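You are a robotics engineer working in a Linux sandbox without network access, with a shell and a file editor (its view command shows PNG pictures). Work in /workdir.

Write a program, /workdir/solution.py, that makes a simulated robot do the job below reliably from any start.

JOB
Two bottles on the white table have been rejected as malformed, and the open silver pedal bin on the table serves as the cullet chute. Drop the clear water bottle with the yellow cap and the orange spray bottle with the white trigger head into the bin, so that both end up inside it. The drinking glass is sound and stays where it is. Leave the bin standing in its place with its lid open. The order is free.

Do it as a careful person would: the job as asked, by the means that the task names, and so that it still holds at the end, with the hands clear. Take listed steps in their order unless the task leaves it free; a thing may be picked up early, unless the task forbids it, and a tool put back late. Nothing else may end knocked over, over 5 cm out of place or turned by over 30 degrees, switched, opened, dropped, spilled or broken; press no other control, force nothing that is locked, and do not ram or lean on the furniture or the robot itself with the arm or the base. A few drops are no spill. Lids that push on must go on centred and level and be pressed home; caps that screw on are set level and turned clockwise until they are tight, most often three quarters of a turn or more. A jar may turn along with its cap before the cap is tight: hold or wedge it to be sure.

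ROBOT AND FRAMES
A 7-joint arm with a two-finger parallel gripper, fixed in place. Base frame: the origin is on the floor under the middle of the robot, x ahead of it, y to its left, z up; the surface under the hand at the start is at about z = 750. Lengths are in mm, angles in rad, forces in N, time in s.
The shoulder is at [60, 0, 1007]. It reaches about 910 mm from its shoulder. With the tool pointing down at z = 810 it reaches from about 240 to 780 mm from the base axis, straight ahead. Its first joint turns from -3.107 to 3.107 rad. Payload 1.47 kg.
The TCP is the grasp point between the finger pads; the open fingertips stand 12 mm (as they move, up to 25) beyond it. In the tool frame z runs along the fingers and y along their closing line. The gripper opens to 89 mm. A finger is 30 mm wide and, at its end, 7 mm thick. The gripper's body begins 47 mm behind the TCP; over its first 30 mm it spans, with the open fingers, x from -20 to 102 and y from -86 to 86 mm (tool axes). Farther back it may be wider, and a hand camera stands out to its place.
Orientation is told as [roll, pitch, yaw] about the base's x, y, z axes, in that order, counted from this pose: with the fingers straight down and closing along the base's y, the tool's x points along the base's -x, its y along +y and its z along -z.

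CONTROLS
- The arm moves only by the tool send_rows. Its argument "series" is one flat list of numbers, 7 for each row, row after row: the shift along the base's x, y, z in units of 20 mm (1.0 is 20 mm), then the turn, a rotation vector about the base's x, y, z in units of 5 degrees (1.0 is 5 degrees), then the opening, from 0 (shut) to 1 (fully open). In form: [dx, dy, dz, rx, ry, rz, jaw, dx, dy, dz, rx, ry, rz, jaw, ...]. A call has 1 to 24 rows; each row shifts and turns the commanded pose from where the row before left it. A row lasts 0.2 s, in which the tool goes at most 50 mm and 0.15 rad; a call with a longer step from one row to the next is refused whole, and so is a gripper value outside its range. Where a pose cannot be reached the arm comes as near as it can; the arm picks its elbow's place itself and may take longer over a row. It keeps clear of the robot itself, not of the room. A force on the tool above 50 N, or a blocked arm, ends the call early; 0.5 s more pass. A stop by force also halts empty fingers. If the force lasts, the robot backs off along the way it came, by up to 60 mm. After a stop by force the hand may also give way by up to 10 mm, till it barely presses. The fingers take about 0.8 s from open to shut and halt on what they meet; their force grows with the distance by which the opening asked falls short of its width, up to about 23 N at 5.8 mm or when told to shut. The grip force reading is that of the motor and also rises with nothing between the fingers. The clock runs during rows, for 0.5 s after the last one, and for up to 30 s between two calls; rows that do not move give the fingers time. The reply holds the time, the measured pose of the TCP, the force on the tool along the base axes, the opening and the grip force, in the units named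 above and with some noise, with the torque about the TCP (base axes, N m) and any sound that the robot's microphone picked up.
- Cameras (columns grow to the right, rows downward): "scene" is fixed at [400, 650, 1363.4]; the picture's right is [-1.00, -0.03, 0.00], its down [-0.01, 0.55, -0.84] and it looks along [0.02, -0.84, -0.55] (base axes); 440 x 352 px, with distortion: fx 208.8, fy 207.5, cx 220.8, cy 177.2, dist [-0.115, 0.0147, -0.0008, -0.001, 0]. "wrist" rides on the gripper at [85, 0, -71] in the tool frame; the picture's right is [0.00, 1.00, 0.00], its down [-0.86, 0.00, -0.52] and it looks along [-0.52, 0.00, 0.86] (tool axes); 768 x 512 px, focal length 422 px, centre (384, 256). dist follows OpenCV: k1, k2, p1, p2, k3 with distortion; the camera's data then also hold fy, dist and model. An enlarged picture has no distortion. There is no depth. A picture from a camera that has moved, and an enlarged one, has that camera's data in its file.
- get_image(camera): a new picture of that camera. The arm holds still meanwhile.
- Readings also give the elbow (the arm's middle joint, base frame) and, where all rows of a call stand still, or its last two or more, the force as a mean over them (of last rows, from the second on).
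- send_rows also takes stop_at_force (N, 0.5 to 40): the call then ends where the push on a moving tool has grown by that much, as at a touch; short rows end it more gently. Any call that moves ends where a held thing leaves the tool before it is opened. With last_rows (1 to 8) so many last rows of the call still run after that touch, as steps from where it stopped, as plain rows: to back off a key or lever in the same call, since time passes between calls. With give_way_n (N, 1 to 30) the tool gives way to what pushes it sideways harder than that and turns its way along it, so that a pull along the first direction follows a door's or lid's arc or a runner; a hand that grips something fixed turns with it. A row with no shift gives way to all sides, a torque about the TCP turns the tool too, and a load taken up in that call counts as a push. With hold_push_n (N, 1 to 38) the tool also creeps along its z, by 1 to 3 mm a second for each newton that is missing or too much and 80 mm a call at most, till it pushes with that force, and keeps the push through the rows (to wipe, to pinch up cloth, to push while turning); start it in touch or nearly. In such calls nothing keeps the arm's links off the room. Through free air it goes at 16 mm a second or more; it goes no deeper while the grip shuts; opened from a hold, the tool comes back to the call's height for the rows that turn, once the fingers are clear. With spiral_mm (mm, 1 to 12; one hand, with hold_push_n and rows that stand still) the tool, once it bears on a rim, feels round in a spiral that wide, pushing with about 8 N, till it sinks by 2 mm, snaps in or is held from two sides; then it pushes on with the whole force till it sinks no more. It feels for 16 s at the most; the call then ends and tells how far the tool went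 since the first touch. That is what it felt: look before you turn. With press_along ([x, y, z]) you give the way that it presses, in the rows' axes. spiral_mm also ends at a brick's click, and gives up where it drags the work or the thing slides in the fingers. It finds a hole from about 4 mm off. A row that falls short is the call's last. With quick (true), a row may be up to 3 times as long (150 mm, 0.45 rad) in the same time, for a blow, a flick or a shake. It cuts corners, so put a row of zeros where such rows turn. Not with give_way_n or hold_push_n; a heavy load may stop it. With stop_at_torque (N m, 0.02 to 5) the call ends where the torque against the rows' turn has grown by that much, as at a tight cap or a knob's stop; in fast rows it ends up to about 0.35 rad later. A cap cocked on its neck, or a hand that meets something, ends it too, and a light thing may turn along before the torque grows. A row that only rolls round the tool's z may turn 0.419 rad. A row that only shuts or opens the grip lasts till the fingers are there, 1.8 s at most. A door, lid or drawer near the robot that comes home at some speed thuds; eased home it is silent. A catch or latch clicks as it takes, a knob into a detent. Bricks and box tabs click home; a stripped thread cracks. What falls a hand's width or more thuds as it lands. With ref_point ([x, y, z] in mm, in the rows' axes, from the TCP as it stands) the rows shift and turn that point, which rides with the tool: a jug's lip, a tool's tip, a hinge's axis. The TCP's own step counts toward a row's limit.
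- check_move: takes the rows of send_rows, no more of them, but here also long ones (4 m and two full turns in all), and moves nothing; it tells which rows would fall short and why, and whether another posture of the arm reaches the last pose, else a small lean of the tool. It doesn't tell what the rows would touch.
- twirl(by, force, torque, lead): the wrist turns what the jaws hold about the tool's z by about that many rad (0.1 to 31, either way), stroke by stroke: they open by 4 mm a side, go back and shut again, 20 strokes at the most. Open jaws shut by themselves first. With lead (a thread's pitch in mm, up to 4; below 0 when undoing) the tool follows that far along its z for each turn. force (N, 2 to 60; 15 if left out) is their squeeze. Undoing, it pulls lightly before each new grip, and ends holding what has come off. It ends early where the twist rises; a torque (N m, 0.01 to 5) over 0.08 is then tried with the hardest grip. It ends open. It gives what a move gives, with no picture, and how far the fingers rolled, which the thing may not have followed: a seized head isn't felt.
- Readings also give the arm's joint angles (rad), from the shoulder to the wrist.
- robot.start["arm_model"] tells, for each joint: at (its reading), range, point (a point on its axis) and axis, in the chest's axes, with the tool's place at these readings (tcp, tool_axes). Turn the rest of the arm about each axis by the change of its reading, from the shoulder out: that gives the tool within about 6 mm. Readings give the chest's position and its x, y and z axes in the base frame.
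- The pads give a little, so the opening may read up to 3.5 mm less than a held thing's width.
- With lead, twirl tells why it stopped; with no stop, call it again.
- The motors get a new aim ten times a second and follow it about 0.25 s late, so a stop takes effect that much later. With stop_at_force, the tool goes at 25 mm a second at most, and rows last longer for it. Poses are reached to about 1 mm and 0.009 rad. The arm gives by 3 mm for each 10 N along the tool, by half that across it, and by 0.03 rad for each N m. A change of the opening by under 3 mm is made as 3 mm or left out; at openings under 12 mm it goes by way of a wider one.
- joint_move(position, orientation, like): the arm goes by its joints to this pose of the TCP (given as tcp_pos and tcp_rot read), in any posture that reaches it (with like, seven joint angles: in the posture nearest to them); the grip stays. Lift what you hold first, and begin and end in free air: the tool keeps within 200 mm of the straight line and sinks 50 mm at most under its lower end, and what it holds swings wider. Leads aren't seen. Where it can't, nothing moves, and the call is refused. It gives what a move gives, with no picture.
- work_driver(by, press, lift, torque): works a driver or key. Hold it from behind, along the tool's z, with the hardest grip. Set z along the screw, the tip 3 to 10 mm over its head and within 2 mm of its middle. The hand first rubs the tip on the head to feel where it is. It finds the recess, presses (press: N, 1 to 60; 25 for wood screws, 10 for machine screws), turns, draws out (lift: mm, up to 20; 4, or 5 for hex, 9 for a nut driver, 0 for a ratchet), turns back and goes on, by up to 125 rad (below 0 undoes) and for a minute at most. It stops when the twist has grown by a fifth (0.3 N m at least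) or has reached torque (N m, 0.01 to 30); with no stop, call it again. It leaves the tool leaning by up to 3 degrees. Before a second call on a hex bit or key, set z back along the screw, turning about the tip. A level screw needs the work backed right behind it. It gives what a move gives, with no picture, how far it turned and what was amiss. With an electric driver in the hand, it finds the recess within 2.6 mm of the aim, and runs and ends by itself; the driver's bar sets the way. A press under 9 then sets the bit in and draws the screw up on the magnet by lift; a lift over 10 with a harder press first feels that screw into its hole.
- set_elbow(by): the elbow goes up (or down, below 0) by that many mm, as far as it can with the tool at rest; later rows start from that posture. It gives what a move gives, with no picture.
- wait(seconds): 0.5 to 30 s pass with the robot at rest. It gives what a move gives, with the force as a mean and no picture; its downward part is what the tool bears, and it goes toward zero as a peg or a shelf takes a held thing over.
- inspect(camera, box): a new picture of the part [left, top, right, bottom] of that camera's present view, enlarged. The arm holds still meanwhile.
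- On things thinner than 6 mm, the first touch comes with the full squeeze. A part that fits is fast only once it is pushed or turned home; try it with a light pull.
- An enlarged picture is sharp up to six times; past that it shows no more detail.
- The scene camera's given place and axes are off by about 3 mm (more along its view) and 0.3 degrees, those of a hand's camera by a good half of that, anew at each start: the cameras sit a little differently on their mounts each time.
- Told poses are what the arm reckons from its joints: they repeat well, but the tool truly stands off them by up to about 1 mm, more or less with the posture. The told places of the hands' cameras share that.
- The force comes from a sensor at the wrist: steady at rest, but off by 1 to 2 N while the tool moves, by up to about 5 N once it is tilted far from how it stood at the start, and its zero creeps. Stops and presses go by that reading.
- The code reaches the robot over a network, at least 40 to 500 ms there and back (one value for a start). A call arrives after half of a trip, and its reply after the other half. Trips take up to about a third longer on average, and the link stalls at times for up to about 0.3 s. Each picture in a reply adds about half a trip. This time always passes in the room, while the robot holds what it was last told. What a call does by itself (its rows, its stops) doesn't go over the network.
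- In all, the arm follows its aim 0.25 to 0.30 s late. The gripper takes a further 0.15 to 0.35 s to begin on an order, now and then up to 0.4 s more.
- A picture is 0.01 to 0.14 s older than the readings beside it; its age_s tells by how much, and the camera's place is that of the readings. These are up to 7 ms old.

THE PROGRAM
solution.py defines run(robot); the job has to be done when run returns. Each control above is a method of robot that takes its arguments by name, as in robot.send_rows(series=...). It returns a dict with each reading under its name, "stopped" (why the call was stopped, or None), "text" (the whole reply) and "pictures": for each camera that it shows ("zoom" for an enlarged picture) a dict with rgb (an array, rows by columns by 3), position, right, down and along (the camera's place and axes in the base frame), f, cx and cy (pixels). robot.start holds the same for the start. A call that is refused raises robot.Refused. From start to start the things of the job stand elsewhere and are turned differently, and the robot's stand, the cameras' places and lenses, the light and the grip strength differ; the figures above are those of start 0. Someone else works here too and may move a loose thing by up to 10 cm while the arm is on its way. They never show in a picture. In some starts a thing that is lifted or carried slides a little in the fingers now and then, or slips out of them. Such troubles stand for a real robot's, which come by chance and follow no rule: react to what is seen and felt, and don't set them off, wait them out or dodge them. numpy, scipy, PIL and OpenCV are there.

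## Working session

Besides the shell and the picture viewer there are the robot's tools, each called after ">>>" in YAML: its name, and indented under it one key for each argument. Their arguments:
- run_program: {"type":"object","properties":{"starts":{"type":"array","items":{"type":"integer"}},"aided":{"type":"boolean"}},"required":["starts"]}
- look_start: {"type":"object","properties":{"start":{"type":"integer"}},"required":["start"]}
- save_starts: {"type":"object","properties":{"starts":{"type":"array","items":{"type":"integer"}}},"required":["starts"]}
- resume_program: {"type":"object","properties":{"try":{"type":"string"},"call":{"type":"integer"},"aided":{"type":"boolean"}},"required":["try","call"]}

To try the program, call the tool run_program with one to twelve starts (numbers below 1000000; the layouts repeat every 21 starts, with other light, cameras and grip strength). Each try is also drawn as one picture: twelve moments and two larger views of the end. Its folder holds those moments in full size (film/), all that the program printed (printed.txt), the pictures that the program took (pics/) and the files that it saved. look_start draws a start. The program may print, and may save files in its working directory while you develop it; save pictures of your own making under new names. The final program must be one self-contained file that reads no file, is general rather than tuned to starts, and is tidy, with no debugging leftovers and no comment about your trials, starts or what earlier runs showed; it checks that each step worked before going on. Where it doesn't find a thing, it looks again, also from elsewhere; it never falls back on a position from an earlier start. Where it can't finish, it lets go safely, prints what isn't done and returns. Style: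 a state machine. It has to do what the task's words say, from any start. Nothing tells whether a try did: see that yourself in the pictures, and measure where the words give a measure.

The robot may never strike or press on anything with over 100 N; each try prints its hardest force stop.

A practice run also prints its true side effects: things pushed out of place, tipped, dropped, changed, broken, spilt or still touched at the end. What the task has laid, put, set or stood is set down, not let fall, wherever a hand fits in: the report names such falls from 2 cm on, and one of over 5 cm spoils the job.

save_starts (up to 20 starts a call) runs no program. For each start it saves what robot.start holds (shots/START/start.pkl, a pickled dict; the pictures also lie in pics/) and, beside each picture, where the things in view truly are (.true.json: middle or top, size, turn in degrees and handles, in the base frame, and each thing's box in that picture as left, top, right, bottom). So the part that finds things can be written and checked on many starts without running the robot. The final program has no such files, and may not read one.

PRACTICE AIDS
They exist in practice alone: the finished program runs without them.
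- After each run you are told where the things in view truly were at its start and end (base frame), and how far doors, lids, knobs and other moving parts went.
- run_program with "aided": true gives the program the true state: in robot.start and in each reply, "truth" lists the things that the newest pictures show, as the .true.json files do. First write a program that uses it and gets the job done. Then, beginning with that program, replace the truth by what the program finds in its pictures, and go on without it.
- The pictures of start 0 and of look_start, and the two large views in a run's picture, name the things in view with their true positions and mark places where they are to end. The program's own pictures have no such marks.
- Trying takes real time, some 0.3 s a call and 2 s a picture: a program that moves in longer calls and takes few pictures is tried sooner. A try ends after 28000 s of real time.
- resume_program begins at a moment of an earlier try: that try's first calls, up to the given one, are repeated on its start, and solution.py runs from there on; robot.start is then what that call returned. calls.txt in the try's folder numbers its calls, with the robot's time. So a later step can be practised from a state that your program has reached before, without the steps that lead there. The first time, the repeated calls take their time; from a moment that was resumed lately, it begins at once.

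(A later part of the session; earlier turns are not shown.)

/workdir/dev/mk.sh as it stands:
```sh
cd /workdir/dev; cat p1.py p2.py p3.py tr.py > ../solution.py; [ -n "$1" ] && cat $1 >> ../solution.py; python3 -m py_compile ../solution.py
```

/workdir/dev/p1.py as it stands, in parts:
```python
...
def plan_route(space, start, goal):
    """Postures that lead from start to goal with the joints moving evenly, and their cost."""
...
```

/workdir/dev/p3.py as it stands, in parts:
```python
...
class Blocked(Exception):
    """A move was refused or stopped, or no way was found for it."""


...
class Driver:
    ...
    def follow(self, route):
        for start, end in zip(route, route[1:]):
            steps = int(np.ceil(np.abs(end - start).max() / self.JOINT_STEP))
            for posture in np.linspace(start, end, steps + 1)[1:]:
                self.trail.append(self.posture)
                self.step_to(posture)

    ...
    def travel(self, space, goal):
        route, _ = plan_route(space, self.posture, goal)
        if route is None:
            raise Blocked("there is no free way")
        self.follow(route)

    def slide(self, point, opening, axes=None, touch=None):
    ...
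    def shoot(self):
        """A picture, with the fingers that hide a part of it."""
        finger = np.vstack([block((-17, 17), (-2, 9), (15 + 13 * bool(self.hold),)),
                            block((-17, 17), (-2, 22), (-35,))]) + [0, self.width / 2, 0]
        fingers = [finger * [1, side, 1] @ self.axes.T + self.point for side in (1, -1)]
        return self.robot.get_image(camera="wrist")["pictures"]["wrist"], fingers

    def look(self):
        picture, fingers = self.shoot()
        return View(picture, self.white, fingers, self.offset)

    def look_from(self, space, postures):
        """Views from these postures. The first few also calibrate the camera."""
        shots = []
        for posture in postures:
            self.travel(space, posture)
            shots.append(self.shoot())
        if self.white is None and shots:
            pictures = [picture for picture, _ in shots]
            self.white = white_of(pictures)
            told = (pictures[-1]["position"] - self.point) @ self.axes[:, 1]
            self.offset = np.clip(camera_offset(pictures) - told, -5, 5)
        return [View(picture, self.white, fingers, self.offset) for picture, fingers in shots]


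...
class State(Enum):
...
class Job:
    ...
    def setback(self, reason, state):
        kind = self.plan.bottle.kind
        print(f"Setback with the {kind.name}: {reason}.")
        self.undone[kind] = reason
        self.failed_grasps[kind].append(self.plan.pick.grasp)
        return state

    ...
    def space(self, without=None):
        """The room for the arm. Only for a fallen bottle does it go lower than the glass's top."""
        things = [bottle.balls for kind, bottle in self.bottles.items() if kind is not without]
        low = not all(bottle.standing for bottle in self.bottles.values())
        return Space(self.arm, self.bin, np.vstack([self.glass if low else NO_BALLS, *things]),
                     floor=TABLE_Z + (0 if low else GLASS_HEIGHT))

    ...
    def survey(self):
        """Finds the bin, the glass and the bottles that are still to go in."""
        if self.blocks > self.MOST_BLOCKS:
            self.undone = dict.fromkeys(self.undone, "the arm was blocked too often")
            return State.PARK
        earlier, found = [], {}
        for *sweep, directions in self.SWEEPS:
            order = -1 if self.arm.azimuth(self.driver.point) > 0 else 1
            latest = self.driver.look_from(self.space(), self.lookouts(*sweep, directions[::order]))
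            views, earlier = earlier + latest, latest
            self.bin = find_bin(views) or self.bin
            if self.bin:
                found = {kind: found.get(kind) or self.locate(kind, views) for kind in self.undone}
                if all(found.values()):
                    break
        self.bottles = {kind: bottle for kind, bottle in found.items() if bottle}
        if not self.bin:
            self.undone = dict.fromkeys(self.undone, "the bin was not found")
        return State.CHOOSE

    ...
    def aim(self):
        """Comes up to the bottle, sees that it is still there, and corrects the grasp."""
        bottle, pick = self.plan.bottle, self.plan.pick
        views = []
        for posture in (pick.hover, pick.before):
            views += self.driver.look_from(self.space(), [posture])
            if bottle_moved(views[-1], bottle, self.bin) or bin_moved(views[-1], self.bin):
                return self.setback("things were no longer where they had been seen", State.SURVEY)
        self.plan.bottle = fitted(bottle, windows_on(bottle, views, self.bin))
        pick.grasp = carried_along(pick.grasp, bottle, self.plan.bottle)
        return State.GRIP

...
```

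```bash
cd /workdir; python3 - <<'E'
p='dev/p3.py';s=open(p).read()
def rep(a,b):
    global s
    assert s.count(a)==1,a
    s=s.replace(a,b)
rep('''"""A move was refused or stopped, or no way was found for it."""''','''"""A move was refused or stopped."""''')
rep('''        route, _ = plan_route(space, self.posture, goal)
        if route is None:
            raise Blocked("there is no free way")
        self.follow(route)
''','''        """Goes to a posture, if a free way leads there; tells whether one does."""
        route, _ = plan_route(space, self.posture, goal)
        if route is not None:
            self.follow(route)
        return route is not None
''')
rep('''        """Views from these postures. The first few also calibrate the camera."""
        shots = []
        for posture in postures:
            self.travel(space, posture)
            shots.append(self.shoot())
''','''        """Views from the postures that can be reached. The first few calibrate the camera."""
        shots = []
        for posture in postures:
            if self.travel(space, posture):
                shots.append(self.shoot())
''')
rep('''            views, earlier = earlier + latest, latest
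''','''            if not latest:
                continue
            views, earlier = earlier + latest, latest
''')
rep('''            views += self.driver.look_from(self.space(), [posture])
''','''            if not self.driver.travel(self.space(), posture):
                return self.setback("no free way leads to it", State.CHOOSE)
            views.append(self.driver.look())
''')
open(p,'w').write(s)
E
bash dev/mk.sh
```

```text
(no output)
```

>>> run_program:
  starts: [61,50,60,62,58,42,44,45,47,48,49,51]

```text
start 61: the program ran to its end; ended at 156 s after 103 calls; force stops 0; side effects: none; picture: runs/017_start61/film.png
truly, at the start (base frame, mm): water bottle middle [548.0, -409.0, 856.0], turned -102.0 degrees; pedal bin middle [323.0, -600.0, 922.0], turned -17.0 degrees; small spray bottle middle [663.0, -190.0, 862.0], turned 2.0 degrees
truly, at the end (base frame, mm): water bottle middle [256.0, -604.0, 880.0], turned -93.0 degrees; pedal bin middle [322.0, -600.0, 922.0], turned -17.0 degrees; pedal bin lid middle [367.0, -459.0, 1224.0], turned to 94.0 degrees (shut 0.0, open 94.0)
truly, parts that move: pedal bin lid turns from 0 (shut) to 94 (open) degrees: 94 at the start, 94 to 94 on the way, 94 at the end; small spray bottle trigger turns from 0 (shut) to 20 (open) degrees: -0 at the start, -0 to -0 on the way, -0 at the end; left notepad cover turns from 0 (shut) to 182 (open) degrees: -0 at the start, -0 to -0 on the way, -0 at the end; pedal turns from 0 (shut) to 6 (open) degrees: -0 at the start, -0 to -0 on the way, -0 at the end
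Done: both bottles are in the bin.

start 50: the program ran to its end; ended at 194 s after 124 calls; force stops 0; side effects: spray on the floor; picture: runs/017_start50/film.png
truly, at the start (base frame, mm): water bottle middle [469.0, 324.0, 856.0], turned 41.0 degrees; pedal bin middle [476.0, -152.0, 922.0], turned -89.0 degrees; small spray bottle middle [536.0, 609.0, 862.0], turned 130.0 degrees; lid middle [469.0, 324.0, 960.0], turned 41.0 degrees
truly, at the end (base frame, mm): pedal bin middle [476.0, -152.0, 922.0], turned -89.0 degrees; small spray bottle middle [-22.0, 707.0, 23.0], turned -115.0 degrees
truly, parts that move: pedal bin lid turns from 0 (shut) to 94 (open) degrees: 94 at the start, 94 to 94 on the way, 94 at the end; small spray bottle trigger turns from 0 (shut) to 20 (open) degrees: -0 at the start, -0 to -0 on the way, -0 at the end; pedal turns from 0 (shut) to 6 (open) degrees: -0 at the start, -0 to -0 on the way, -0 at the end
Setback with the spray bottle: it slipped out of the fingers.
Not done: the spray bottle was not seen inside the bin; it slipped out of the fingers.

start 60: the program ran to its end; ended at 138 s after 73 calls; force stops 0; side effects: none; picture: runs/017_start60/film.png
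truly, at the start (base frame, mm): water bottle middle [242.0, 390.0, 856.0], turned -98.0 degrees; pedal bin middle [625.0, 30.0, 922.0], turned 120.0 degrees; small spray bottle middle [412.0, 251.0, 862.0], turned 123.0 degrees; pedal bin lid middle [497.0, -45.0, 1224.0], turned to 94.0 degrees (shut 0.0, open 94.0); small spray bottle trigger middle [429.0, 225.0, 930.0], turned to -0.0 degrees (shut 0.0, open 20.0)
truly, at the end (base frame, mm): water bottle middle [611.0, 86.0, 880.0], turned -107.0 degrees; pedal bin middle [625.0, 30.0, 922.0], turned 120.0 degrees; small spray bottle middle [639.0, -25.0, 886.0], turned 131.0 degrees; pedal bin lid middle [497.0, -45.0, 1224.0], turned to 94.0 degrees (shut 0.0, open 94.0)
truly, parts that move: pedal bin lid turns from 0 (shut) to 94 (open) degrees: 94 at the start, 94 to 94 on the way, 94 at the end; small spray bottle trigger turns from 0 (shut) to 20 (open) degrees: -0 at the start, -0 to -0 on the way, -0 at the end; pedal turns from 0 (shut) to 6 (open) degrees: -0 at the start, -0 to -0 on the way, -0 at the end
Done: both bottles are in the bin.

start 62: the program ran to its end; ended at 131 s after 78 calls; force stops 0; side effects: none; picture: runs/017_start62/film.png
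truly, at the start (base frame, mm): water bottle middle [468.0, 451.0, 856.0], turned -140.0 degrees; pedal bin middle [554.0, 135.0, 922.0], turned 27.0 degrees; small spray bottle middle [349.0, 472.0, 862.0], turned 160.0 degrees; pedal bin lid middle [486.0, 266.0, 1224.0], turned to 94.0 degrees (shut 0.0, open 94.0)
truly, at the end (base frame, mm): water bottle middle [538.0, 74.0, 880.0], turned -177.0 degrees; pedal bin middle [554.0, 135.0, 922.0], turned 27.0 degrees; small spray bottle middle [605.0, 160.0, 886.0], turned -166.0 degrees; pedal bin lid middle [487.0, 266.0, 1224.0], turned to 94.0 degrees (shut 0.0, open 94.0)
truly, parts that move: pedal bin lid turns from 0 (shut) to 94 (open) degrees: 94 at the start, 94 to 94 on the way, 94 at the end; small spray bottle trigger turns from 0 (shut) to 20 (open) degrees: -0 at the start, -0 to -0 on the way, -0 at the end; pedal turns from 0 (shut) to 6 (open) degrees: -0 at the start, -0 to -0 on the way, -0 at the end
Done: both bottles are in the bin.

start 58: the program ran to its end; ended at 145 s after 82 calls; force stops 0; side effects: none; picture: runs/017_start58/film.png
truly, at the start (base frame, mm): water bottle middle [439.0, -7.0, 856.0], turned 86.0 degrees; pedal bin middle [420.0, -277.0, 922.0], turned 11.0 degrees; small spray bottle middle [365.0, 265.0, 862.0], turned 168.0 degrees; pedal bin lid middle [392.0, -132.0, 1224.0], turned to 94.0 degrees (shut 0.0, open 94.0); lid middle [439.0, -7.0, 960.0], turned 86.0 degrees
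truly, at the end (base frame, mm): water bottle middle [371.0, -313.0, 880.0], turned 122.0 degrees; pedal bin middle [420.0, -277.0, 922.0], turned 11.0 degrees; small spray bottle middle [457.0, -246.0, 886.0], turned 23.0 degrees; pedal bin lid middle [392.0, -132.0, 1224.0], turned to 94.0 degrees (shut 0.0, open 94.0)
truly, parts that move: pedal bin lid turns from 0 (shut) to 94 (open) degrees: 94 at the start, 94 to 94 on the way, 94 at the end; left notepad cover turns from 0 (shut) to 182 (open) degrees: -0 at the start, -0 to -0 on the way, -0 at the end; pedal turns from 0 (shut) to 6 (open) degrees: -0 at the start, -0 to -0 on the way, -0 at the end
Done: both bottles are in the bin.

start 42: the program ran to its end; ended at 183 s after 109 calls; force stops 0; side effects: none; picture: runs/017_start42/film.png
truly, at the start (base frame, mm): water bottle middle [336.0, 370.0, 856.0], turned -82.0 degrees; pedal bin middle [457.0, -173.0, 922.0], turned -176.0 degrees; small spray bottle middle [469.0, 371.0, 862.0], turned 149.0 degrees; lid middle [336.0, 370.0, 960.0], turned -82.0 degrees
truly, at the end (base frame, mm): water bottle middle [436.0, -182.0, 805.0], turned 23.0 degrees; pedal bin middle [457.0, -172.0, 922.0], turned -176.0 degrees; small spray bottle middle [464.0, -178.0, 847.0], turned 105.0 degrees; pedal bin lid middle [468.0, -320.0, 1224.0], turned to 94.0 degrees (shut 0.0, open 94.0)
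truly, parts that move: pedal bin lid turns from 0 (shut) to 94 (open) degrees: 94 at the start, 94 to 94 on the way, 94 at the end; small spray bottle trigger turns from 0 (shut) to 20 (open) degrees: -0 at the start, -0 to -0 on the way, -0 at the end; pedal turns from 0 (shut) to 6 (open) degrees: -0 at the start, -0 to -0 on the way, -0 at the end
Setback with the spray bottle: it slipped out of the fingers.
Done: both bottles are in the bin.

start 44: the program ran to its end; ended at 97 s after 64 calls; force stops 0; side effects: none; picture: runs/017_start44/film.png
truly, at the start (base frame, mm): water bottle middle [496.0, 454.0, 856.0], turned 135.0 degrees; pedal bin middle [532.0, 19.0, 922.0], turned 86.0 degrees; small spray bottle middle [455.0, 636.0, 862.0], turned -129.0 degrees; pedal bin lid middle [384.0, 30.0, 1224.0], turned to 94.0 degrees (shut 0.0, open 94.0)
truly, at the end (base frame, mm): water bottle middle [553.0, -44.0, 880.0], turned 124.0 degrees; pedal bin middle [532.0, 19.0, 922.0], turned 86.0 degrees; small spray bottle middle [558.0, 53.0, 886.0], turned 159.0 degrees; pedal bin lid middle [385.0, 30.0, 1224.0], turned to 94.0 degrees (shut 0.0, open 94.0)
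truly, parts that move: pedal bin lid turns from 0 (shut) to 94 (open) degrees: 94 at the start, 94 to 94 on the way, 94 at the end; small spray bottle trigger turns from 0 (shut) to 20 (open) degrees: -0 at the start, -0 to -0 on the way, -0 at the end
Done: both bottles are in the bin.

start 45: the program ran to its end; ended at 122 s after 80 calls; force stops 0; side effects: none; picture: runs/017_start45/film.png
truly, at the start (base frame, mm): water bottle middle [532.0, -54.0, 856.0], turned 146.0 degrees; pedal bin middle [436.0, -420.0, 922.0], turned -9.0 degrees; small spray bottle middle [712.0, -43.0, 862.0], turned -63.0 degrees; lid middle [532.0, -54.0, 960.0], turned 146.0 degrees
truly, at the end (base frame, mm): water bottle middle [374.0, -422.0, 880.0], turned 67.0 degrees; pedal bin middle [436.0, -420.0, 922.0], turned -9.0 degrees; small spray bottle middle [494.0, -426.0, 886.0], turned -20.0 degrees; pedal bin lid middle [458.0, -274.0, 1224.0], turned to 94.0 degrees (shut 0.0, open 94.0)
truly, parts that move: pedal bin lid turns from 0 (shut) to 94 (open) degrees: 94 at the start, 94 to 94 on the way, 94 at the end; small spray bottle trigger turns from 0 (shut) to 20 (open) degrees: -0 at the start, -0 to -0 on the way, -0 at the end; pedal turns from 0 (shut) to 6 (open) degrees: -0 at the start, -0 to -0 on the way, -0 at the end; left notepad cover turns from 0 (shut) to 182 (open) degrees: -0 at the start, -0 to -0 on the way, -0 at the end
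Done: both bottles are in the bin.

start 47: the program ran to its end; ended at 148 s after 73 calls; force stops 0; side effects: none; picture: runs/017_start47/film.png
truly, at the start (base frame, mm): water bottle middle [504.0, 89.0, 856.0], turned 48.0 degrees; pedal bin middle [453.0, -121.0, 922.0], turned 176.0 degrees; small spray bottle middle [497.0, 362.0, 862.0], turned -79.0 degrees; pedal bin lid middle [444.0, -269.0, 1224.0], turned to 94.0 degrees (shut 0.0, open 94.0)
truly, at the end (base frame, mm): water bottle middle [500.0, -156.0, 880.0], turned 87.0 degrees; pedal bin middle [453.0, -121.0, 922.0], turned 176.0 degrees; small spray bottle middle [434.0, -59.0, 886.0], turned -157.0 degrees; pedal bin lid middle [444.0, -269.0, 1224.0], turned to 94.0 degrees (shut 0.0, open 94.0)
truly, parts that move: pedal bin lid turns from 0 (shut) to 94 (open) degrees: 94 at the start, 94 to 94 on the way, 94 at the end; small spray bottle trigger turns from 0 (shut) to 20 (open) degrees: -0 at the start, -0 to -0 on the way, -0 at the end; pedal turns from 0 (shut) to 6 (open) degrees: -0 at the start, -0 to -0 on the way, -0 at the end
Done: both bottles are in the bin.

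start 48: the program ran to its end; ended at 122 s after 73 calls; force stops 0; side effects: none; picture: runs/017_start48/film.png
truly, at the start (base frame, mm): water bottle middle [432.0, 489.0, 856.0], turned -84.0 degrees; pedal bin middle [555.0, 72.0, 922.0], turned -9.0 degrees; small spray bottle middle [525.0, 298.0, 862.0], turned 103.0 degrees; pedal bin lid middle [579.0, 218.0, 1224.0], turned to 94.0 degrees (shut 0.0, open 94.0); small spray bottle trigger middle [532.0, 268.0, 930.0], turned to -0.0 degrees (shut 0.0, open 20.0); lid middle [432.0, 489.0, 960.0], turned -84.0 degrees
truly, at the end (base frame, mm): water bottle middle [563.0, 90.0, 805.0], turned -112.0 degrees; pedal bin middle [555.0, 72.0, 922.0], turned -9.0 degrees; small spray bottle middle [552.0, 8.0, 886.0], turned -177.0 degrees; pedal bin lid middle [579.0, 218.0, 1224.0], turned to 94.0 degrees (shut 0.0, open 94.0)
truly, parts that move: pedal bin lid turns from 0 (shut) to 94 (open) degrees: 94 at the start, 94 to 94 on the way, 94 at the end; small spray bottle trigger turns from 0 (shut) to 20 (open) degrees: -0 at the start, -0 to -0 on the way, -0 at the end; pedal turns from 0 (shut) to 6 (open) degrees: -0 at the start, -0 to -0 on the way, -0 at the end
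Done: both bottles are in the bin.

start 49: the program ran to its end; ended at 103 s after 68 calls; force stops 0; side effects: none; picture: runs/017_start49/film.png
truly, at the start (base frame, mm): water bottle middle [555.0, 221.0, 856.0], turned -2.0 degrees; pedal bin middle [552.0, -38.0, 922.0], turned -174.0 degrees; small spray bottle middle [498.0, 368.0, 862.0], turned -51.0 degrees
truly, at the end (base frame, mm): water bottle middle [557.0, -36.0, 806.0], turned -162.0 degrees; pedal bin middle [552.0, -38.0, 922.0], turned -174.0 degrees; small spray bottle middle [484.0, -44.0, 886.0], turned -85.0 degrees; pedal bin lid middle [568.0, -185.0, 1224.0], turned to 94.0 degrees (shut 0.0, open 94.0)
truly, parts that move: pedal bin lid turns from 0 (shut) to 94 (open) degrees: 94 at the start, 94 to 94 on the way, 94 at the end; small spray bottle trigger turns from 0 (shut) to 20 (open) degrees: -0 at the start, -0 to -0 on the way, -0 at the end; pedal turns from 0 (shut) to 6 (open) degrees: -0 at the start, -0 to -0 on the way, -0 at the end; left notepad cover turns from 0 (shut) to 182 (open) degrees: -0 at the start, -0 to -0 on the way, -0 at the end
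Done: both bottles are in the bin.

start 51: the program ran to its end; ended at 407 s after 250 calls; force stops 0; side effects: none; picture: runs/017_start51/film.png
truly, at the start (base frame, mm): water bottle middle [401.0, 676.0, 856.0], turned -109.0 degrees; pedal bin middle [555.0, -12.0, 922.0], turned 23.0 degrees; small spray bottle middle [442.0, 567.0, 862.0], turned 151.0 degrees
truly, at the end (base frame, mm): water bottle middle [493.0, -67.0, 881.0], turned -175.0 degrees; pedal bin middle [555.0, -12.0, 922.0], turned 23.0 degrees; small spray bottle middle [584.0, 7.0, 876.0], turned -45.0 degrees; pedal bin lid middle [498.0, 125.0, 1224.0], turned to 94.0 degrees (shut 0.0, open 94.0)
truly, parts that move: pedal bin lid turns from 0 (shut) to 94 (open) degrees: 94 at the start, 94 to 94 on the way, 94 at the end; small spray bottle trigger turns from 0 (shut) to 20 (open) degrees: -0 at the start, -0 to -0 on the way, -0 at the end; pedal turns from 0 (shut) to 6 (open) degrees: -0 at the start, -0 to -0 on the way, -0 at the end; left notepad cover turns from 0 (shut) to 182 (open) degrees: -0 at the start, -0 to -0 on the way, -0 at the end; right notepad cover turns from 0 (shut) to 182 (open) degrees: -0 at the start, -0 to -0 on the way, -0 at the end
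Setback with the spray bottle: it slipped out of the fingers.
Setback with the spray bottle: it met something at the bin's rim.
Setback with the spray bottle: it slipped out of the fingers.
Done: both bottles are in the bin.
```

```bash
cd /workdir; for r in 50 42 51; do echo == $r; cut -c1-260 runs/017_start$r/notes.txt; done; cat dev/show.py; cat dev/holds.py
```

```text
== 50
rise 1 2.2 cpu 0.0 [ 197.6   99.4 1378.2] 88.8  {}
survey 15 15.0 cpu 3.9 [ 240.2 -253.8 1448.1] 88.8 (array([ 475.9, -151. ,  750. ]), -88, [('water bottle', array([468.7, 326.1, 856. ]), array([90., 90.,  0.])), ('spray bottle', array([535.1, 613.5, 862. ]), array([90., 90.,  0.]))], array([700. , 552.5])) {
choose 15 15.0 cpu 4.0 [ 240.2 -253.8 1448.1] 88.8 ('water bottle', array([468.7, 326.1, 957. ]), np.float64(30.0), 31, np.float64(1.9), 4, 8) {}
aim 20 27.7 cpu 0.2 [ 441.8  298.9 1022.2] 88.8  {}
grip 24 34.7 cpu 0.1 [467.8 325.3 956.8] 30.8  {}
carry 29 41.0 cpu 0.1 [ 414.2 -150.7 1345.1] 30.8  {}
lower 31 52.6 cpu 0.0 [ 414.1 -151.4 1137.4] 67.2  {}
withdraw 34 57.1 cpu 0.0 [ 413.6 -151.3 1169.9] 88.8  {}
check 39 61.1 cpu 0.2 [ 470.5  -91.2 1337.1] 88.8  {'a': [345, 300]}
choose 39 61.1 cpu 1.8 [ 470.5  -91.2 1337.1] 88.8 ('spray bottle', array([532.6, 604.6, 962. ]), np.float64(60.0), 24, np.float64(8.4), 5, 7) {}
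aim 46 71.5 cpu 0.3 [ 545.   540.7 1000.1] 88.8  {}
grip 50 78.8 cpu 0.1 [531.8 602.  961.9] 24.0  {}
carry 52 82.6 cpu 0.0 [ 499.4  486.1 1314.7] 0.0  {}
withdraw 54 86.2 cpu 0.0 [ 499.5  486.4 1314. ] 88.8  {}
check 63 97.1 cpu 0.4 [ 375.2 -201.5 1271.9] 88.8  {'a': [0, 0]}
survey 122 171.2 cpu 39.0 [  58.2  270.3 1413.4] 88.8 (array([ 476.6, -150.7,  750. ]), -88, [], array([697.5, 552.5])) {'b': [(True, 0.09), (False, 0.11), (False, 0.06)]}
choose 122 171.2 cpu 0.0 [  58.2  270.3 1413.4] 88.8 ('spray bottle', array([531.7, 601.8, 962. ]), np.float64(60.0), 24, np.float64(8.4), 5, 7) {}
park 124 193.8 cpu 0.0 [ 240.5  251.8 1477.9] 88.8  {}
== 42
rise 1 2.1 cpu 0.0 [ 177.8  122.3 1378.6] 88.9  {}
survey 15 16.4 cpu 4.3 [ 240.2 -254.3 1447.4] 88.9 (array([ 460.1, -175.1,  750. ]), 183, [('water bottle', array([338.9, 368.9, 856. ]), array([90., 90.,  0.])), ('spray bottle', array([472.6, 371.2, 862. ]), array([90., 90.,  0.]))], array([562.5, 550. ])) {
choose 15 16.4 cpu 3.1 [ 240.2 -254.3 1447.4] 88.9 ('water bottle', array([338.9, 368.9, 957. ]), np.float64(30.0), 31, np.float64(2.2), 5, 7) {}
aim 20 29.8 cpu 0.2 [ 302.5  358.9 1022.4] 88.9  {}
grip 24 36.6 cpu 0.1 [336.5 367.9 957.9] 31.0  {}
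carry 30 44.2 cpu 0.1 [ 409.9 -138.3 1345.6] 31.0  {}
lower 32 55.0 cpu 0.0 [ 410.2 -138.9 1166. ] 67.0  {}
withdraw 35 59.4 cpu 0.0 [ 410.2 -139.2 1170.2] 88.9  {}
check 40 64.6 cpu 0.3 [ 450.8 -195.2 1340. ] 88.9  {'a': [319, 157]}
choose 40 64.6 cpu 4.6 [ 450.8 -195.2 1340. ] 88.9 ('spray bottle', array([463.5, 376.2, 962. ]), np.float64(30.0), 24, np.float64(4.2), 4, 7) {}
aim 46 78.1 cpu 0.3 [ 430.2  394.4 1027.2] 88.9  {'m': (np.float32(0.77095675), np.float64(5.505908746065747))}
grip 50 85.1 cpu 0.1 [460.9 374.7 962. ] 24.1  {}
carry 51 86.8 cpu 0.0 [ 461.3  374.8 1067.9] 0.0  {}
withdraw 53 90.9 cpu 0.0 [ 461.5  374.6 1068. ] 88.9  {}
check 62 100.1 cpu 0.3 [ 345.9 -195.8 1269.9] 88.9  {'a': [0, 0]}
survey 83 131.4 cpu 13.2 [ 126.   305.1 1084.7] 88.9 (array([ 460.2, -175.2,  750. ]), 184, [('spray bottle', array([403.3, 188.1, 773.2]), array([92.2,  4.3, 93.7]))], array([565., 550.])) {'b': [(True, 0.28), (False, 0.82)]}
choose 83 131.4 cpu 5.7 [ 126.   305.1 1084.7] 88.9 ('spray bottle', array([407.6, 236.3, 778.6]), np.float64(4.0), 82, np.float64(11.4), 4, 5) {}
aim 88 150.4 cpu 0.2 [409.3 231.2 852.5] 88.9  {}
grip 92 157.5 cpu 0.1 [405.6 237.3 778.6] 79.9  {}
carry 98 166.2 cpu 0.1 [ 491.  -146.6 1289.7] 79.9  {}
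lower 100 172.3 cpu 0.0 [ 490.9 -147.6 1228.4] 88.9  {}
withdraw 102 175.5 cpu 0.0 [ 490.9 -147.6 1228.3] 88.9  {}
check 108 181.6 cpu 0.3 [ 456.9 -113.1 1337. ] 88.9  {'a': [42115, 8300]}
choose 108 181.6 cpu 0.0 [ 456.9 -113.1 1337. ] 88.9 ('spray bottle', array([406.1, 237.6, 778.6]), np.float64(4.0), 82, np.float64(11.4), 4, 5) {}
park 109 183.4 cpu 0.0 [ 359.6  -85.  1448.2] 88.9  {}
== 51
rise 1 3.0 cpu 0.0 [ 177.8  121.7 1378.4] 88.8  {}
survey 15 15.1 cpu 3.4 [ 240.6 -253.5 1447.7] 88.8 (array([559. , -12.7, 750. ]), 22, [('water bottle', array([405. , 676.7, 856. ]), array([90., 90.,  0.])), ('spray bottle', array([444.3, 568.6, 862. ]), array([90., 90.,  0.]))], array([605. , 657.5])) {'b':
choose 15 15.1 cpu 5.0 [ 240.6 -253.5 1447.7] 88.8 ('water bottle', array([405. , 676.7, 957. ]), np.float64(30.0), 31, np.float64(3.1), 7, 7) {}
aim 22 32.2 cpu 0.9 [ 395.7  640.7 1023.2] 88.8  {}
grip 26 39.3 cpu 0.1 [403.  677.  957.5] 30.8  {}
carry 34 50.1 cpu 0.1 [ 508.9  -49.  1346.5] 30.8  {}
lower 36 60.2 cpu 0.0 [ 509.6  -49.  1165.3] 67.2  {}
withdraw 39 64.4 cpu 0.0 [ 509.3  -49.4 1170.6] 88.8  {}
check 44 69.8 cpu 0.9 [ 462.5  -12.1 1330.1] 88.8  {'a': [1506, 679]}
choose 44 69.8 cpu 4.5 [ 462.5  -12.1 1330.1] 88.8 ('spray bottle', array([434.9, 572.6, 962. ]), np.float64(45.0), 24, np.float64(6.8), 8, 7) {}
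aim 51 82.5 cpu 0.7 [ 382.4  582.6 1015.9] 88.8  {}
grip 55 89.5 cpu 0.1 [434.3 570.6 962.8] 23.9  {}
carry 59 96.0 cpu 0.0 [ 686.6  212.8 1333.2] 0.0  {}
withdraw 61 99.8 cpu 0.0 [ 684.7  216.2 1332.5] 88.3  {}
check 71 109.6 cpu 0.8 [ 556.4   16.3 1206.2] 88.3  {'a': [0, 0]}
survey 98 146.3 cpu 17.2 [ 404.   549.8 1055.4] 88.3 (array([557.7, -12.6, 750. ]), 22, [('spray bottle', array([705. , 412.3, 774.9]), array([ 91.6, 173.8,  95.9]))], array([602.5, 657.5])) {'b': [(True, 0.33), (False, 0.88)]}
choose 98 146.3 cpu 6.1 [ 404.   549.8 1055.4] 88.3 ('spray bottle', array([711. , 364.5, 783.6]), np.float64(17.0), 82, np.float64(14.2), 5, 5) {}
aim 106 173.9 cpu 2.3 [697.5 348.2 854.7] 88.3  {}
grip 110 181.0 cpu 0.1 [709.1 361.9 783.9] 79.9  {}
carry 119 193.1 cpu 0.1 [ 581.4   -2.8 1292. ] 76.9  {}
lower 120 196.4 cpu 0.0 [ 581.5   -3.5 1239.7] 76.9  {}
take_back 128 206.3 cpu 0.0 [708.7 363.7 915.2] 76.0  {}
set_down 131 211.9 cpu 0.0 [695.  346.2 948. ] 88.8  {}
survey 159 252.9 cpu 17.6 [ 400.5  530.5 1061.1] 88.8 (array([559. , -12.4, 750. ]), 22, [('spray bottle', array([705. , 392.5, 774.8]), array([ 90.6, 173.8,  96.2]))], array([602.5, 657.5])) {'b': [(True, 0.34), (True, 0.21), (False, 0.89)]}
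choose 159 252.9 cpu 3.0 [ 400.5  530.5 1061.1] 88.8 ('spray bottle', array([702.7, 344.3, 783.5]), np.float64(18.0), 82, np.float64(14.0), 9, 5) {}
aim 167 274.3 cpu 1.7 [685.6 330.5 855.3] 88.8  {}
grip 171 280.6 cpu 0.1 [700.5 341.3 783.1] 79.7  {}
carry 172 282.2 cpu 0.0 [700.5 342.6 878.4] 42.0  {}
withdraw 174 285.9 cpu 0.0 [700.6 342.6 878.2] 88.8  {}
check 190 305.3 cpu 2.2 [ 583.   -10.9 1206.9] 88.8  {'a': [0, 0]}
survey 214 340.4 cpu 19.9 [ 405.3  533.7 1058.7] 88.8 (array([558.9, -12.4, 750. ]), 22, [('spray bottle', array([706.2, 394.6, 774.1]), array([ 88.9, 174.3,  95.6]))], array([602.5, 657.5])) {'b': [(True, 0.33), (True, 0.18), (True, 0.14), (False, 0.86)]}
choose 214 340.4 cpu 3.9 [ 405.3  533.7 1058.7] 88.8 ('spray bottle', array([702.1, 330.6, 782.2]), np.float64(11.0), 82, np.float64(14.3), 9, 6) {}
aim 221 363.4 cpu 1.1 [689.  337.6 856.4] 88.8  {}
grip 225 369.6 cpu 0.1 [700.5 329.4 782.4] 80.4  {}
carry 238 387.8 cpu 0.1 [ 595.   12. 1305.] 80.4  {}
lower 240 394.4 cpu 0.0 [ 596.1   12.7 1218. ] 88.8  {}
withdraw 242 397.2 cpu 0.0 [ 596.1   12.5 1218.2] 88.8  {}
check 249 405.2 cpu 2.0 [ 462.6  -11.6 1330.5] 88.8  {'a': [11435, 4538]}
choose 249 405.2 cpu 0.0 [ 462.6  -11.6 1330.5] 88.8 ('spray bottle', array([700.6, 329. , 782.2]), np.float64(11.0), 82, np.float64(14.3), 9, 6) {}
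park 250 407.4 cpu 0.0 [ 372.1   -9.  1447. ] 88.8  {}
import pickle,sys
L=pickle.load(open(f'runs/{sys.argv[1]}/log.pkl','rb'))
for i in range(int(sys.argv[2]),min(int(sys.argv[3])+1,len(L))):
    n,r=L[i]
    if 'tcp_pos' in r: print(i,n,r.get('clock'),r['tcp_pos'],r['force'],r['wrist_torque'],r['grip_width'],r['finger_force'],(r['stopped'] or '')[:60],[v for k,v in r.items() if 'hear' in k or 'sound' in k])
import pickle,glob,numpy as np,sys
for f in sorted(glob.glob(f'runs/{sys.argv[1]}*/log.pkl')):
    L=pickle.load(open(f,'rb'))
    out=[];hold=None
    if len(L[0])!=2: continue
    for n,r in L:
        if 'tcp_pos' not in r: continue
        w,ff=r['grip_width'],r['finger_force']
        h=w>10 and ff>12
        if h and hold is None: hold=[r['clock'],w,ff,r['tcp_pos'][2],[w],np.degrees(r['tcp_rot'][1])]
        elif h: hold[4].append(w)
        elif hold is not None:
            out.append(f"w{hold[1]:.0f}f{hold[2]:.0f} l{hold[5]:.0f} t{r['clock']-hold[0]:.1f}"+(f" OUT dz{r['tcp_pos'][2]-hold[3]:.0f}" if (r['stopped'] and 'left' in r['stopped']) or w<10 else '')+(f" ~{min(hold[4])}-{max(hold[4])}" if np.ptp(hold[4])>.5 else ''));hold=None
    print(f[5:-8],' | '.join(out))
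```

View /workdir/runs/017_start50/film.png

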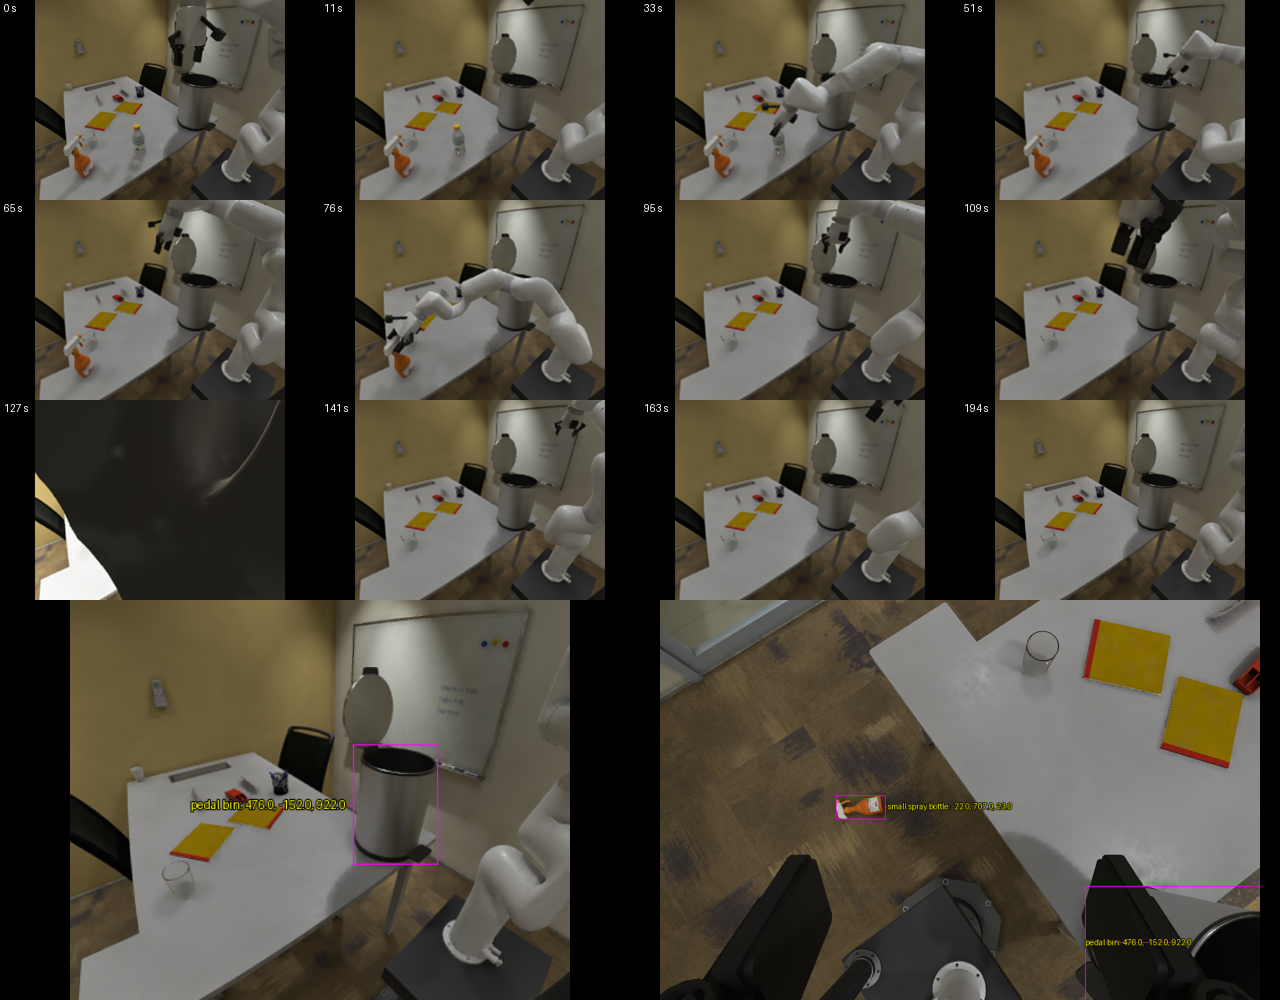

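```bash
cd /workdir; for p in 00 010 011 012 013 015 017; do python3 dev/holds.py $p 2>/dev/null | grep OUT; done; python3 dev/show.py 017_start50 49 54; python3 dev/show.py 017_start51 54 61;  python3 dev/show.py 017_start51 110 131; cat dev/tab.py | head -40
```

```text
006_start19 w30f25 l45 t25.2 | w24f25 l60 t7.3 OUT dz237
008_start17 w24f24 l30 t1.8 OUT dz121 | w31f23 l30 t18.0
008_start29 w31f28 l30 t21.4 | w24f28 l45 t2.0 OUT dz114 | w24f28 l45 t6.7 OUT dz276
009_start17 w33f24 l30 t1.6 OUT dz119 | w33f24 l30 t24.6 | w31f24 l30 t17.5
009_start19 w30f25 l45 t23.0 | w32f25 l60 t1.4 OUT dz86 | w32f25 l60 t6.2 OUT dz129 ~31.8-32.5 | w32f25 l60 t1.6 OUT dz107 | w32f25 l60 t30.3 ~24.1-31.8
009_start29 w31f28 l30 t21.5 | w34f28 l45 t7.6 OUT dz338 ~32.0-33.6
010_start17 w31f23 l30 t15.9 | w24f24 l45 t1.8 OUT dz102 | w24f24 l45 t18.6
010_start19 w31f25 l45 t23.6 | w24f25 l60 t1.5 OUT dz94 | w24f25 l60 t24.6
010_start29 w31f28 l30 t19.9 | w24f28 l60 t1.7 OUT dz95 | w24f28 l45 t1.5 OUT dz89 | w24f28 l45 t1.4 OUT dz90 | w24f28 l45 t5.2 OUT dz382 | w50f28 l-30 t2.0 OUT dz122 | w50f28 l-14 t3.6 OUT dz322 | w80f28 l-8 t2.4 OUT dz132
012_start29 w31f28 l30 t20.0 | w36f28 l66 t1.7 OUT dz94
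015_start21 w31f21 l15 t24.2 | w31f21 l15 t18.8 | w24f21 l30 t1.5 OUT dz91 | w24f21 l45 t1.3 OUT dz91 | w24f21 l30 t1.5 OUT dz94 | w24f21 l60 t1.3 OUT dz88 | w24f21 l30 t19.7 | w24f21 l45 t17.6
015_start26 w31f28 l45 t22.8 | w31f28 l45 t22.6 | w24f28 l15 t1.3 OUT dz95 | w24f28 l30 t1.5 OUT dz111 | w24f28 l15 t3.3 OUT dz274 | w80f28 l-9 t14.2
015_start27 w31f28 l30 t23.9 | w31f28 l30 t20.2 | w24f28 l60 t29.4 OUT dz338
015_start28 w30f28 l30 t22.7 | w31f28 l30 t15.9 | w24f28 l45 t1.6 OUT dz105 | w24f28 l60 t21.5 | w24f28 l72 t16.6
017_start42 w31f23 l30 t18.4 | w24f23 l30 t1.7 OUT dz106 | w80f23 l4 t14.8
017_start50 w31f28 l30 t17.9 | w24f28 l60 t3.8 OUT dz353
017_start51 w31f24 l30 t20.9 | w24f24 l45 t6.5 OUT dz370 | w80f24 l-8 t27.8 ~76.0-79.9 | w80f23 l-9 t1.6 OUT dz95 | w80f24 l6 t24.8
50 send_rows@grip 78.8 [531.8, 602.0, 961.9] [-0.6, 0.5, 0.4] [0.02, 0.09, 0.0] 24.0 27.8  []
51 send_rows@carry 80.7 [532.5, 601.2, 1091.1] [0.4, -0.3, -5.3] [-0.04, 0.01, 0.02] 24.0 27.5  []
52 joint_move@carry 82.6 [499.4, 486.1, 1314.7] [0.3, -0.4, -0.1] [0.06, 0.02, 0.02] 0.0 21.9 the held thing left the tool; the commanded pose is now the  ['thud']
53 wait@withdraw 84.6 [499.5, 486.4, 1314.0] [0.2, -0.2, 0.0] [0.04, 0.01, 0.0] 0.0 22.2  ['thud, thud']
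54 send_rows@withdraw 86.2 [499.5, 486.4, 1314.0] [0.3, -0.4, -0.1] [0.05, 0.02, 0.01] 88.8 0.1  []
55 send_rows@grip 89.5 [434.3, 570.6, 962.8] [0.4, 0.3, 2.2] [-0.08, -0.08, -0.05] 23.9 24.0  []
56 send_rows@carry 91.3 [433.7, 570.1, 1089.3] [0.3, 0.1, -6.7] [-0.07, -0.12, -0.04] 23.9 23.8  []
57 joint_move@carry 93.4 [476.6, 421.4, 1289.2] [0.1, 0.3, -5.1] [-0.04, -0.01, -0.04] 23.9 23.2  []
58 joint_move@carry 94.5 [539.6, 351.1, 1324.0] [0.0, -0.1, -5.4] [-0.02, -0.04, -0.02] 23.9 24.1  []
59 joint_move@carry 96.0 [686.6, 212.8, 1333.2] [1.9, -0.8, -0.1] [0.03, 0.14, 0.03] 0.0 2.7 the held thing left the tool; the commanded pose is now the  ['thud']
60 wait@withdraw 98.1 [684.7, 216.3, 1332.5] [0.1, 0.0, -0.2] [-0.01, -0.04, -0.02] 0.0 18.8  []
61 send_rows@withdraw 99.8 [684.7, 216.2, 1332.5] [0.2, 0.0, -0.1] [-0.02, -0.03, -0.02] 88.3 0.0  []
110 send_rows@grip 181.0 [709.1, 361.9, 783.9] [-0.1, -0.2, 0.4] [-0.05, 0.0, -0.01] 79.9 23.9  []
111 send_rows@carry 182.7 [709.4, 362.4, 913.3] [0.1, 0.1, -5.4] [-0.12, -0.02, -0.02] 79.2 23.5  []
112 joint_move@carry 184.0 [711.1, 419.2, 1034.2] [0.2, -0.4, -5.4] [-0.06, -0.01, 0.01] 78.4 21.7  []
113 joint_move@carry 185.3 [647.2, 414.9, 1361.8] [0.1, 0.6, -5.7] [-0.12, -0.04, -0.06] 78.4 21.1  []
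114 joint_move@carry 186.5 [583.0, 96.5, 1558.1] [-0.1, 1.4, -6.5] [-0.16, -0.05, -0.17] 78.4 20.8  []
115 joint_move@carry 188.3 [586.6, 12.1, 1533.7] [-0.7, 0.3, -5.3] [-0.12, 0.0, -0.1] 76.9 23.2  []
116 joint_move@carry 189.8 [594.4, -39.4, 1469.2] [-0.6, 0.1, -4.8] [-0.12, 0.06, -0.09] 76.9 23.6  []
117 joint_move@carry 191.1 [596.0, -44.7, 1382.1] [-1.0, 0.2, -4.8] [-0.11, 0.04, -0.12] 76.9 24.0  []
118 joint_move@carry 193.1 [581.4, -2.8, 1292.0] [-1.1, 0.1, -4.5] [-0.15, 0.09, -0.14] 76.9 24.1  []
120 send_rows@lower 196.4 [581.5, -3.5, 1239.7] [-1.6, -0.7, -1.9] [0.0, 0.06, -0.09] 76.9 24.0 stopped in row 4: the force on the tool changed by as much a []
121 joint_move@take_back 197.4 [581.8, -2.8, 1292.7] [-1.2, -0.1, -4.4] [-0.14, 0.08, -0.14] 76.9 23.6  []
122 joint_move@take_back 198.6 [596.5, -46.4, 1382.6] [-0.9, 0.5, -3.9] [-0.2, 0.14, -0.2] 76.9 23.6  []
123 joint_move@take_back 199.9 [594.2, -37.3, 1470.3] [-0.6, 0.4, -5.1] [-0.12, 0.02, -0.09] 76.9 23.9  []
124 joint_move@take_back 201.2 [587.3, 11.6, 1534.0] [-1.0, 0.2, -5.1] [-0.12, 0.0, -0.11] 76.9 23.2  []
125 joint_move@take_back 202.6 [582.5, 95.8, 1560.3] [0.0, 0.1, -3.9] [-0.16, 0.15, -0.08] 76.4 22.6  []
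126 joint_move@take_back 203.8 [646.1, 416.1, 1361.5] [-1.3, 0.0, -4.1] [-0.19, 0.02, -0.05] 76.0 21.1  []
127 joint_move@take_back 205.0 [710.6, 419.5, 1034.5] [0.0, 0.3, -4.7] [-0.14, 0.04, -0.03] 76.0 20.8  []
128 joint_move@take_back 206.3 [708.7, 363.7, 915.2] [0.3, 0.5, -4.4] [-0.18, 0.03, -0.01] 76.0 21.0  []
129 send_rows@set_down 208.8 [709.3, 362.5, 876.6] [-1.1, 0.4, -0.6] [-0.03, -0.18, -0.06] 58.8 2.0 stopped in row 3: the force on the tool changed by as much a ['thud']
130 send_rows@set_down 210.6 [709.2, 363.4, 877.0] [0.1, -0.1, 0.4] [0.01, 0.01, -0.01] 88.8 0.1  []
131 send_rows@set_down 211.9 [695.0, 346.2, 948.0] [0.1, 0.2, 0.2] [-0.02, 0.01, -0.01] 88.8 0.0  []
import pickle,json,glob,os,numpy as np
ids=sorted(int(os.path.basename(d)) for d in glob.glob('shots/*') if os.path.exists(d+'/start.pkl'))
seen=set()
for i in sorted(ids,key=lambda i:(i%21,i)):
    s=pickle.load(open(f'shots/{i}/start.pkl','rb'))
    T={}
    for c in('scene','wrist'):
        for t in json.load(open(f'shots/{i}/pics/000_{c}.true.json'))['things']: T[t['name']]=t
    print(i,np.round(s['tcp_pos']),s['tcp_rot'][2],s['chest position'][2],s['pictures']['scene']['position'].round(),s['joint angles'] if i<21 else '')
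    o=''
    for n,t in sorted(T.items()):
        if n not in seen: seen.add(n); print('NEW',t)
        if n=='lid': continue
        o+=f"  {n[:5]}{n[-3:]} {[int(x) for x in t.get('centre',[])]} {t.get('yaw')}"
    print(o)
```

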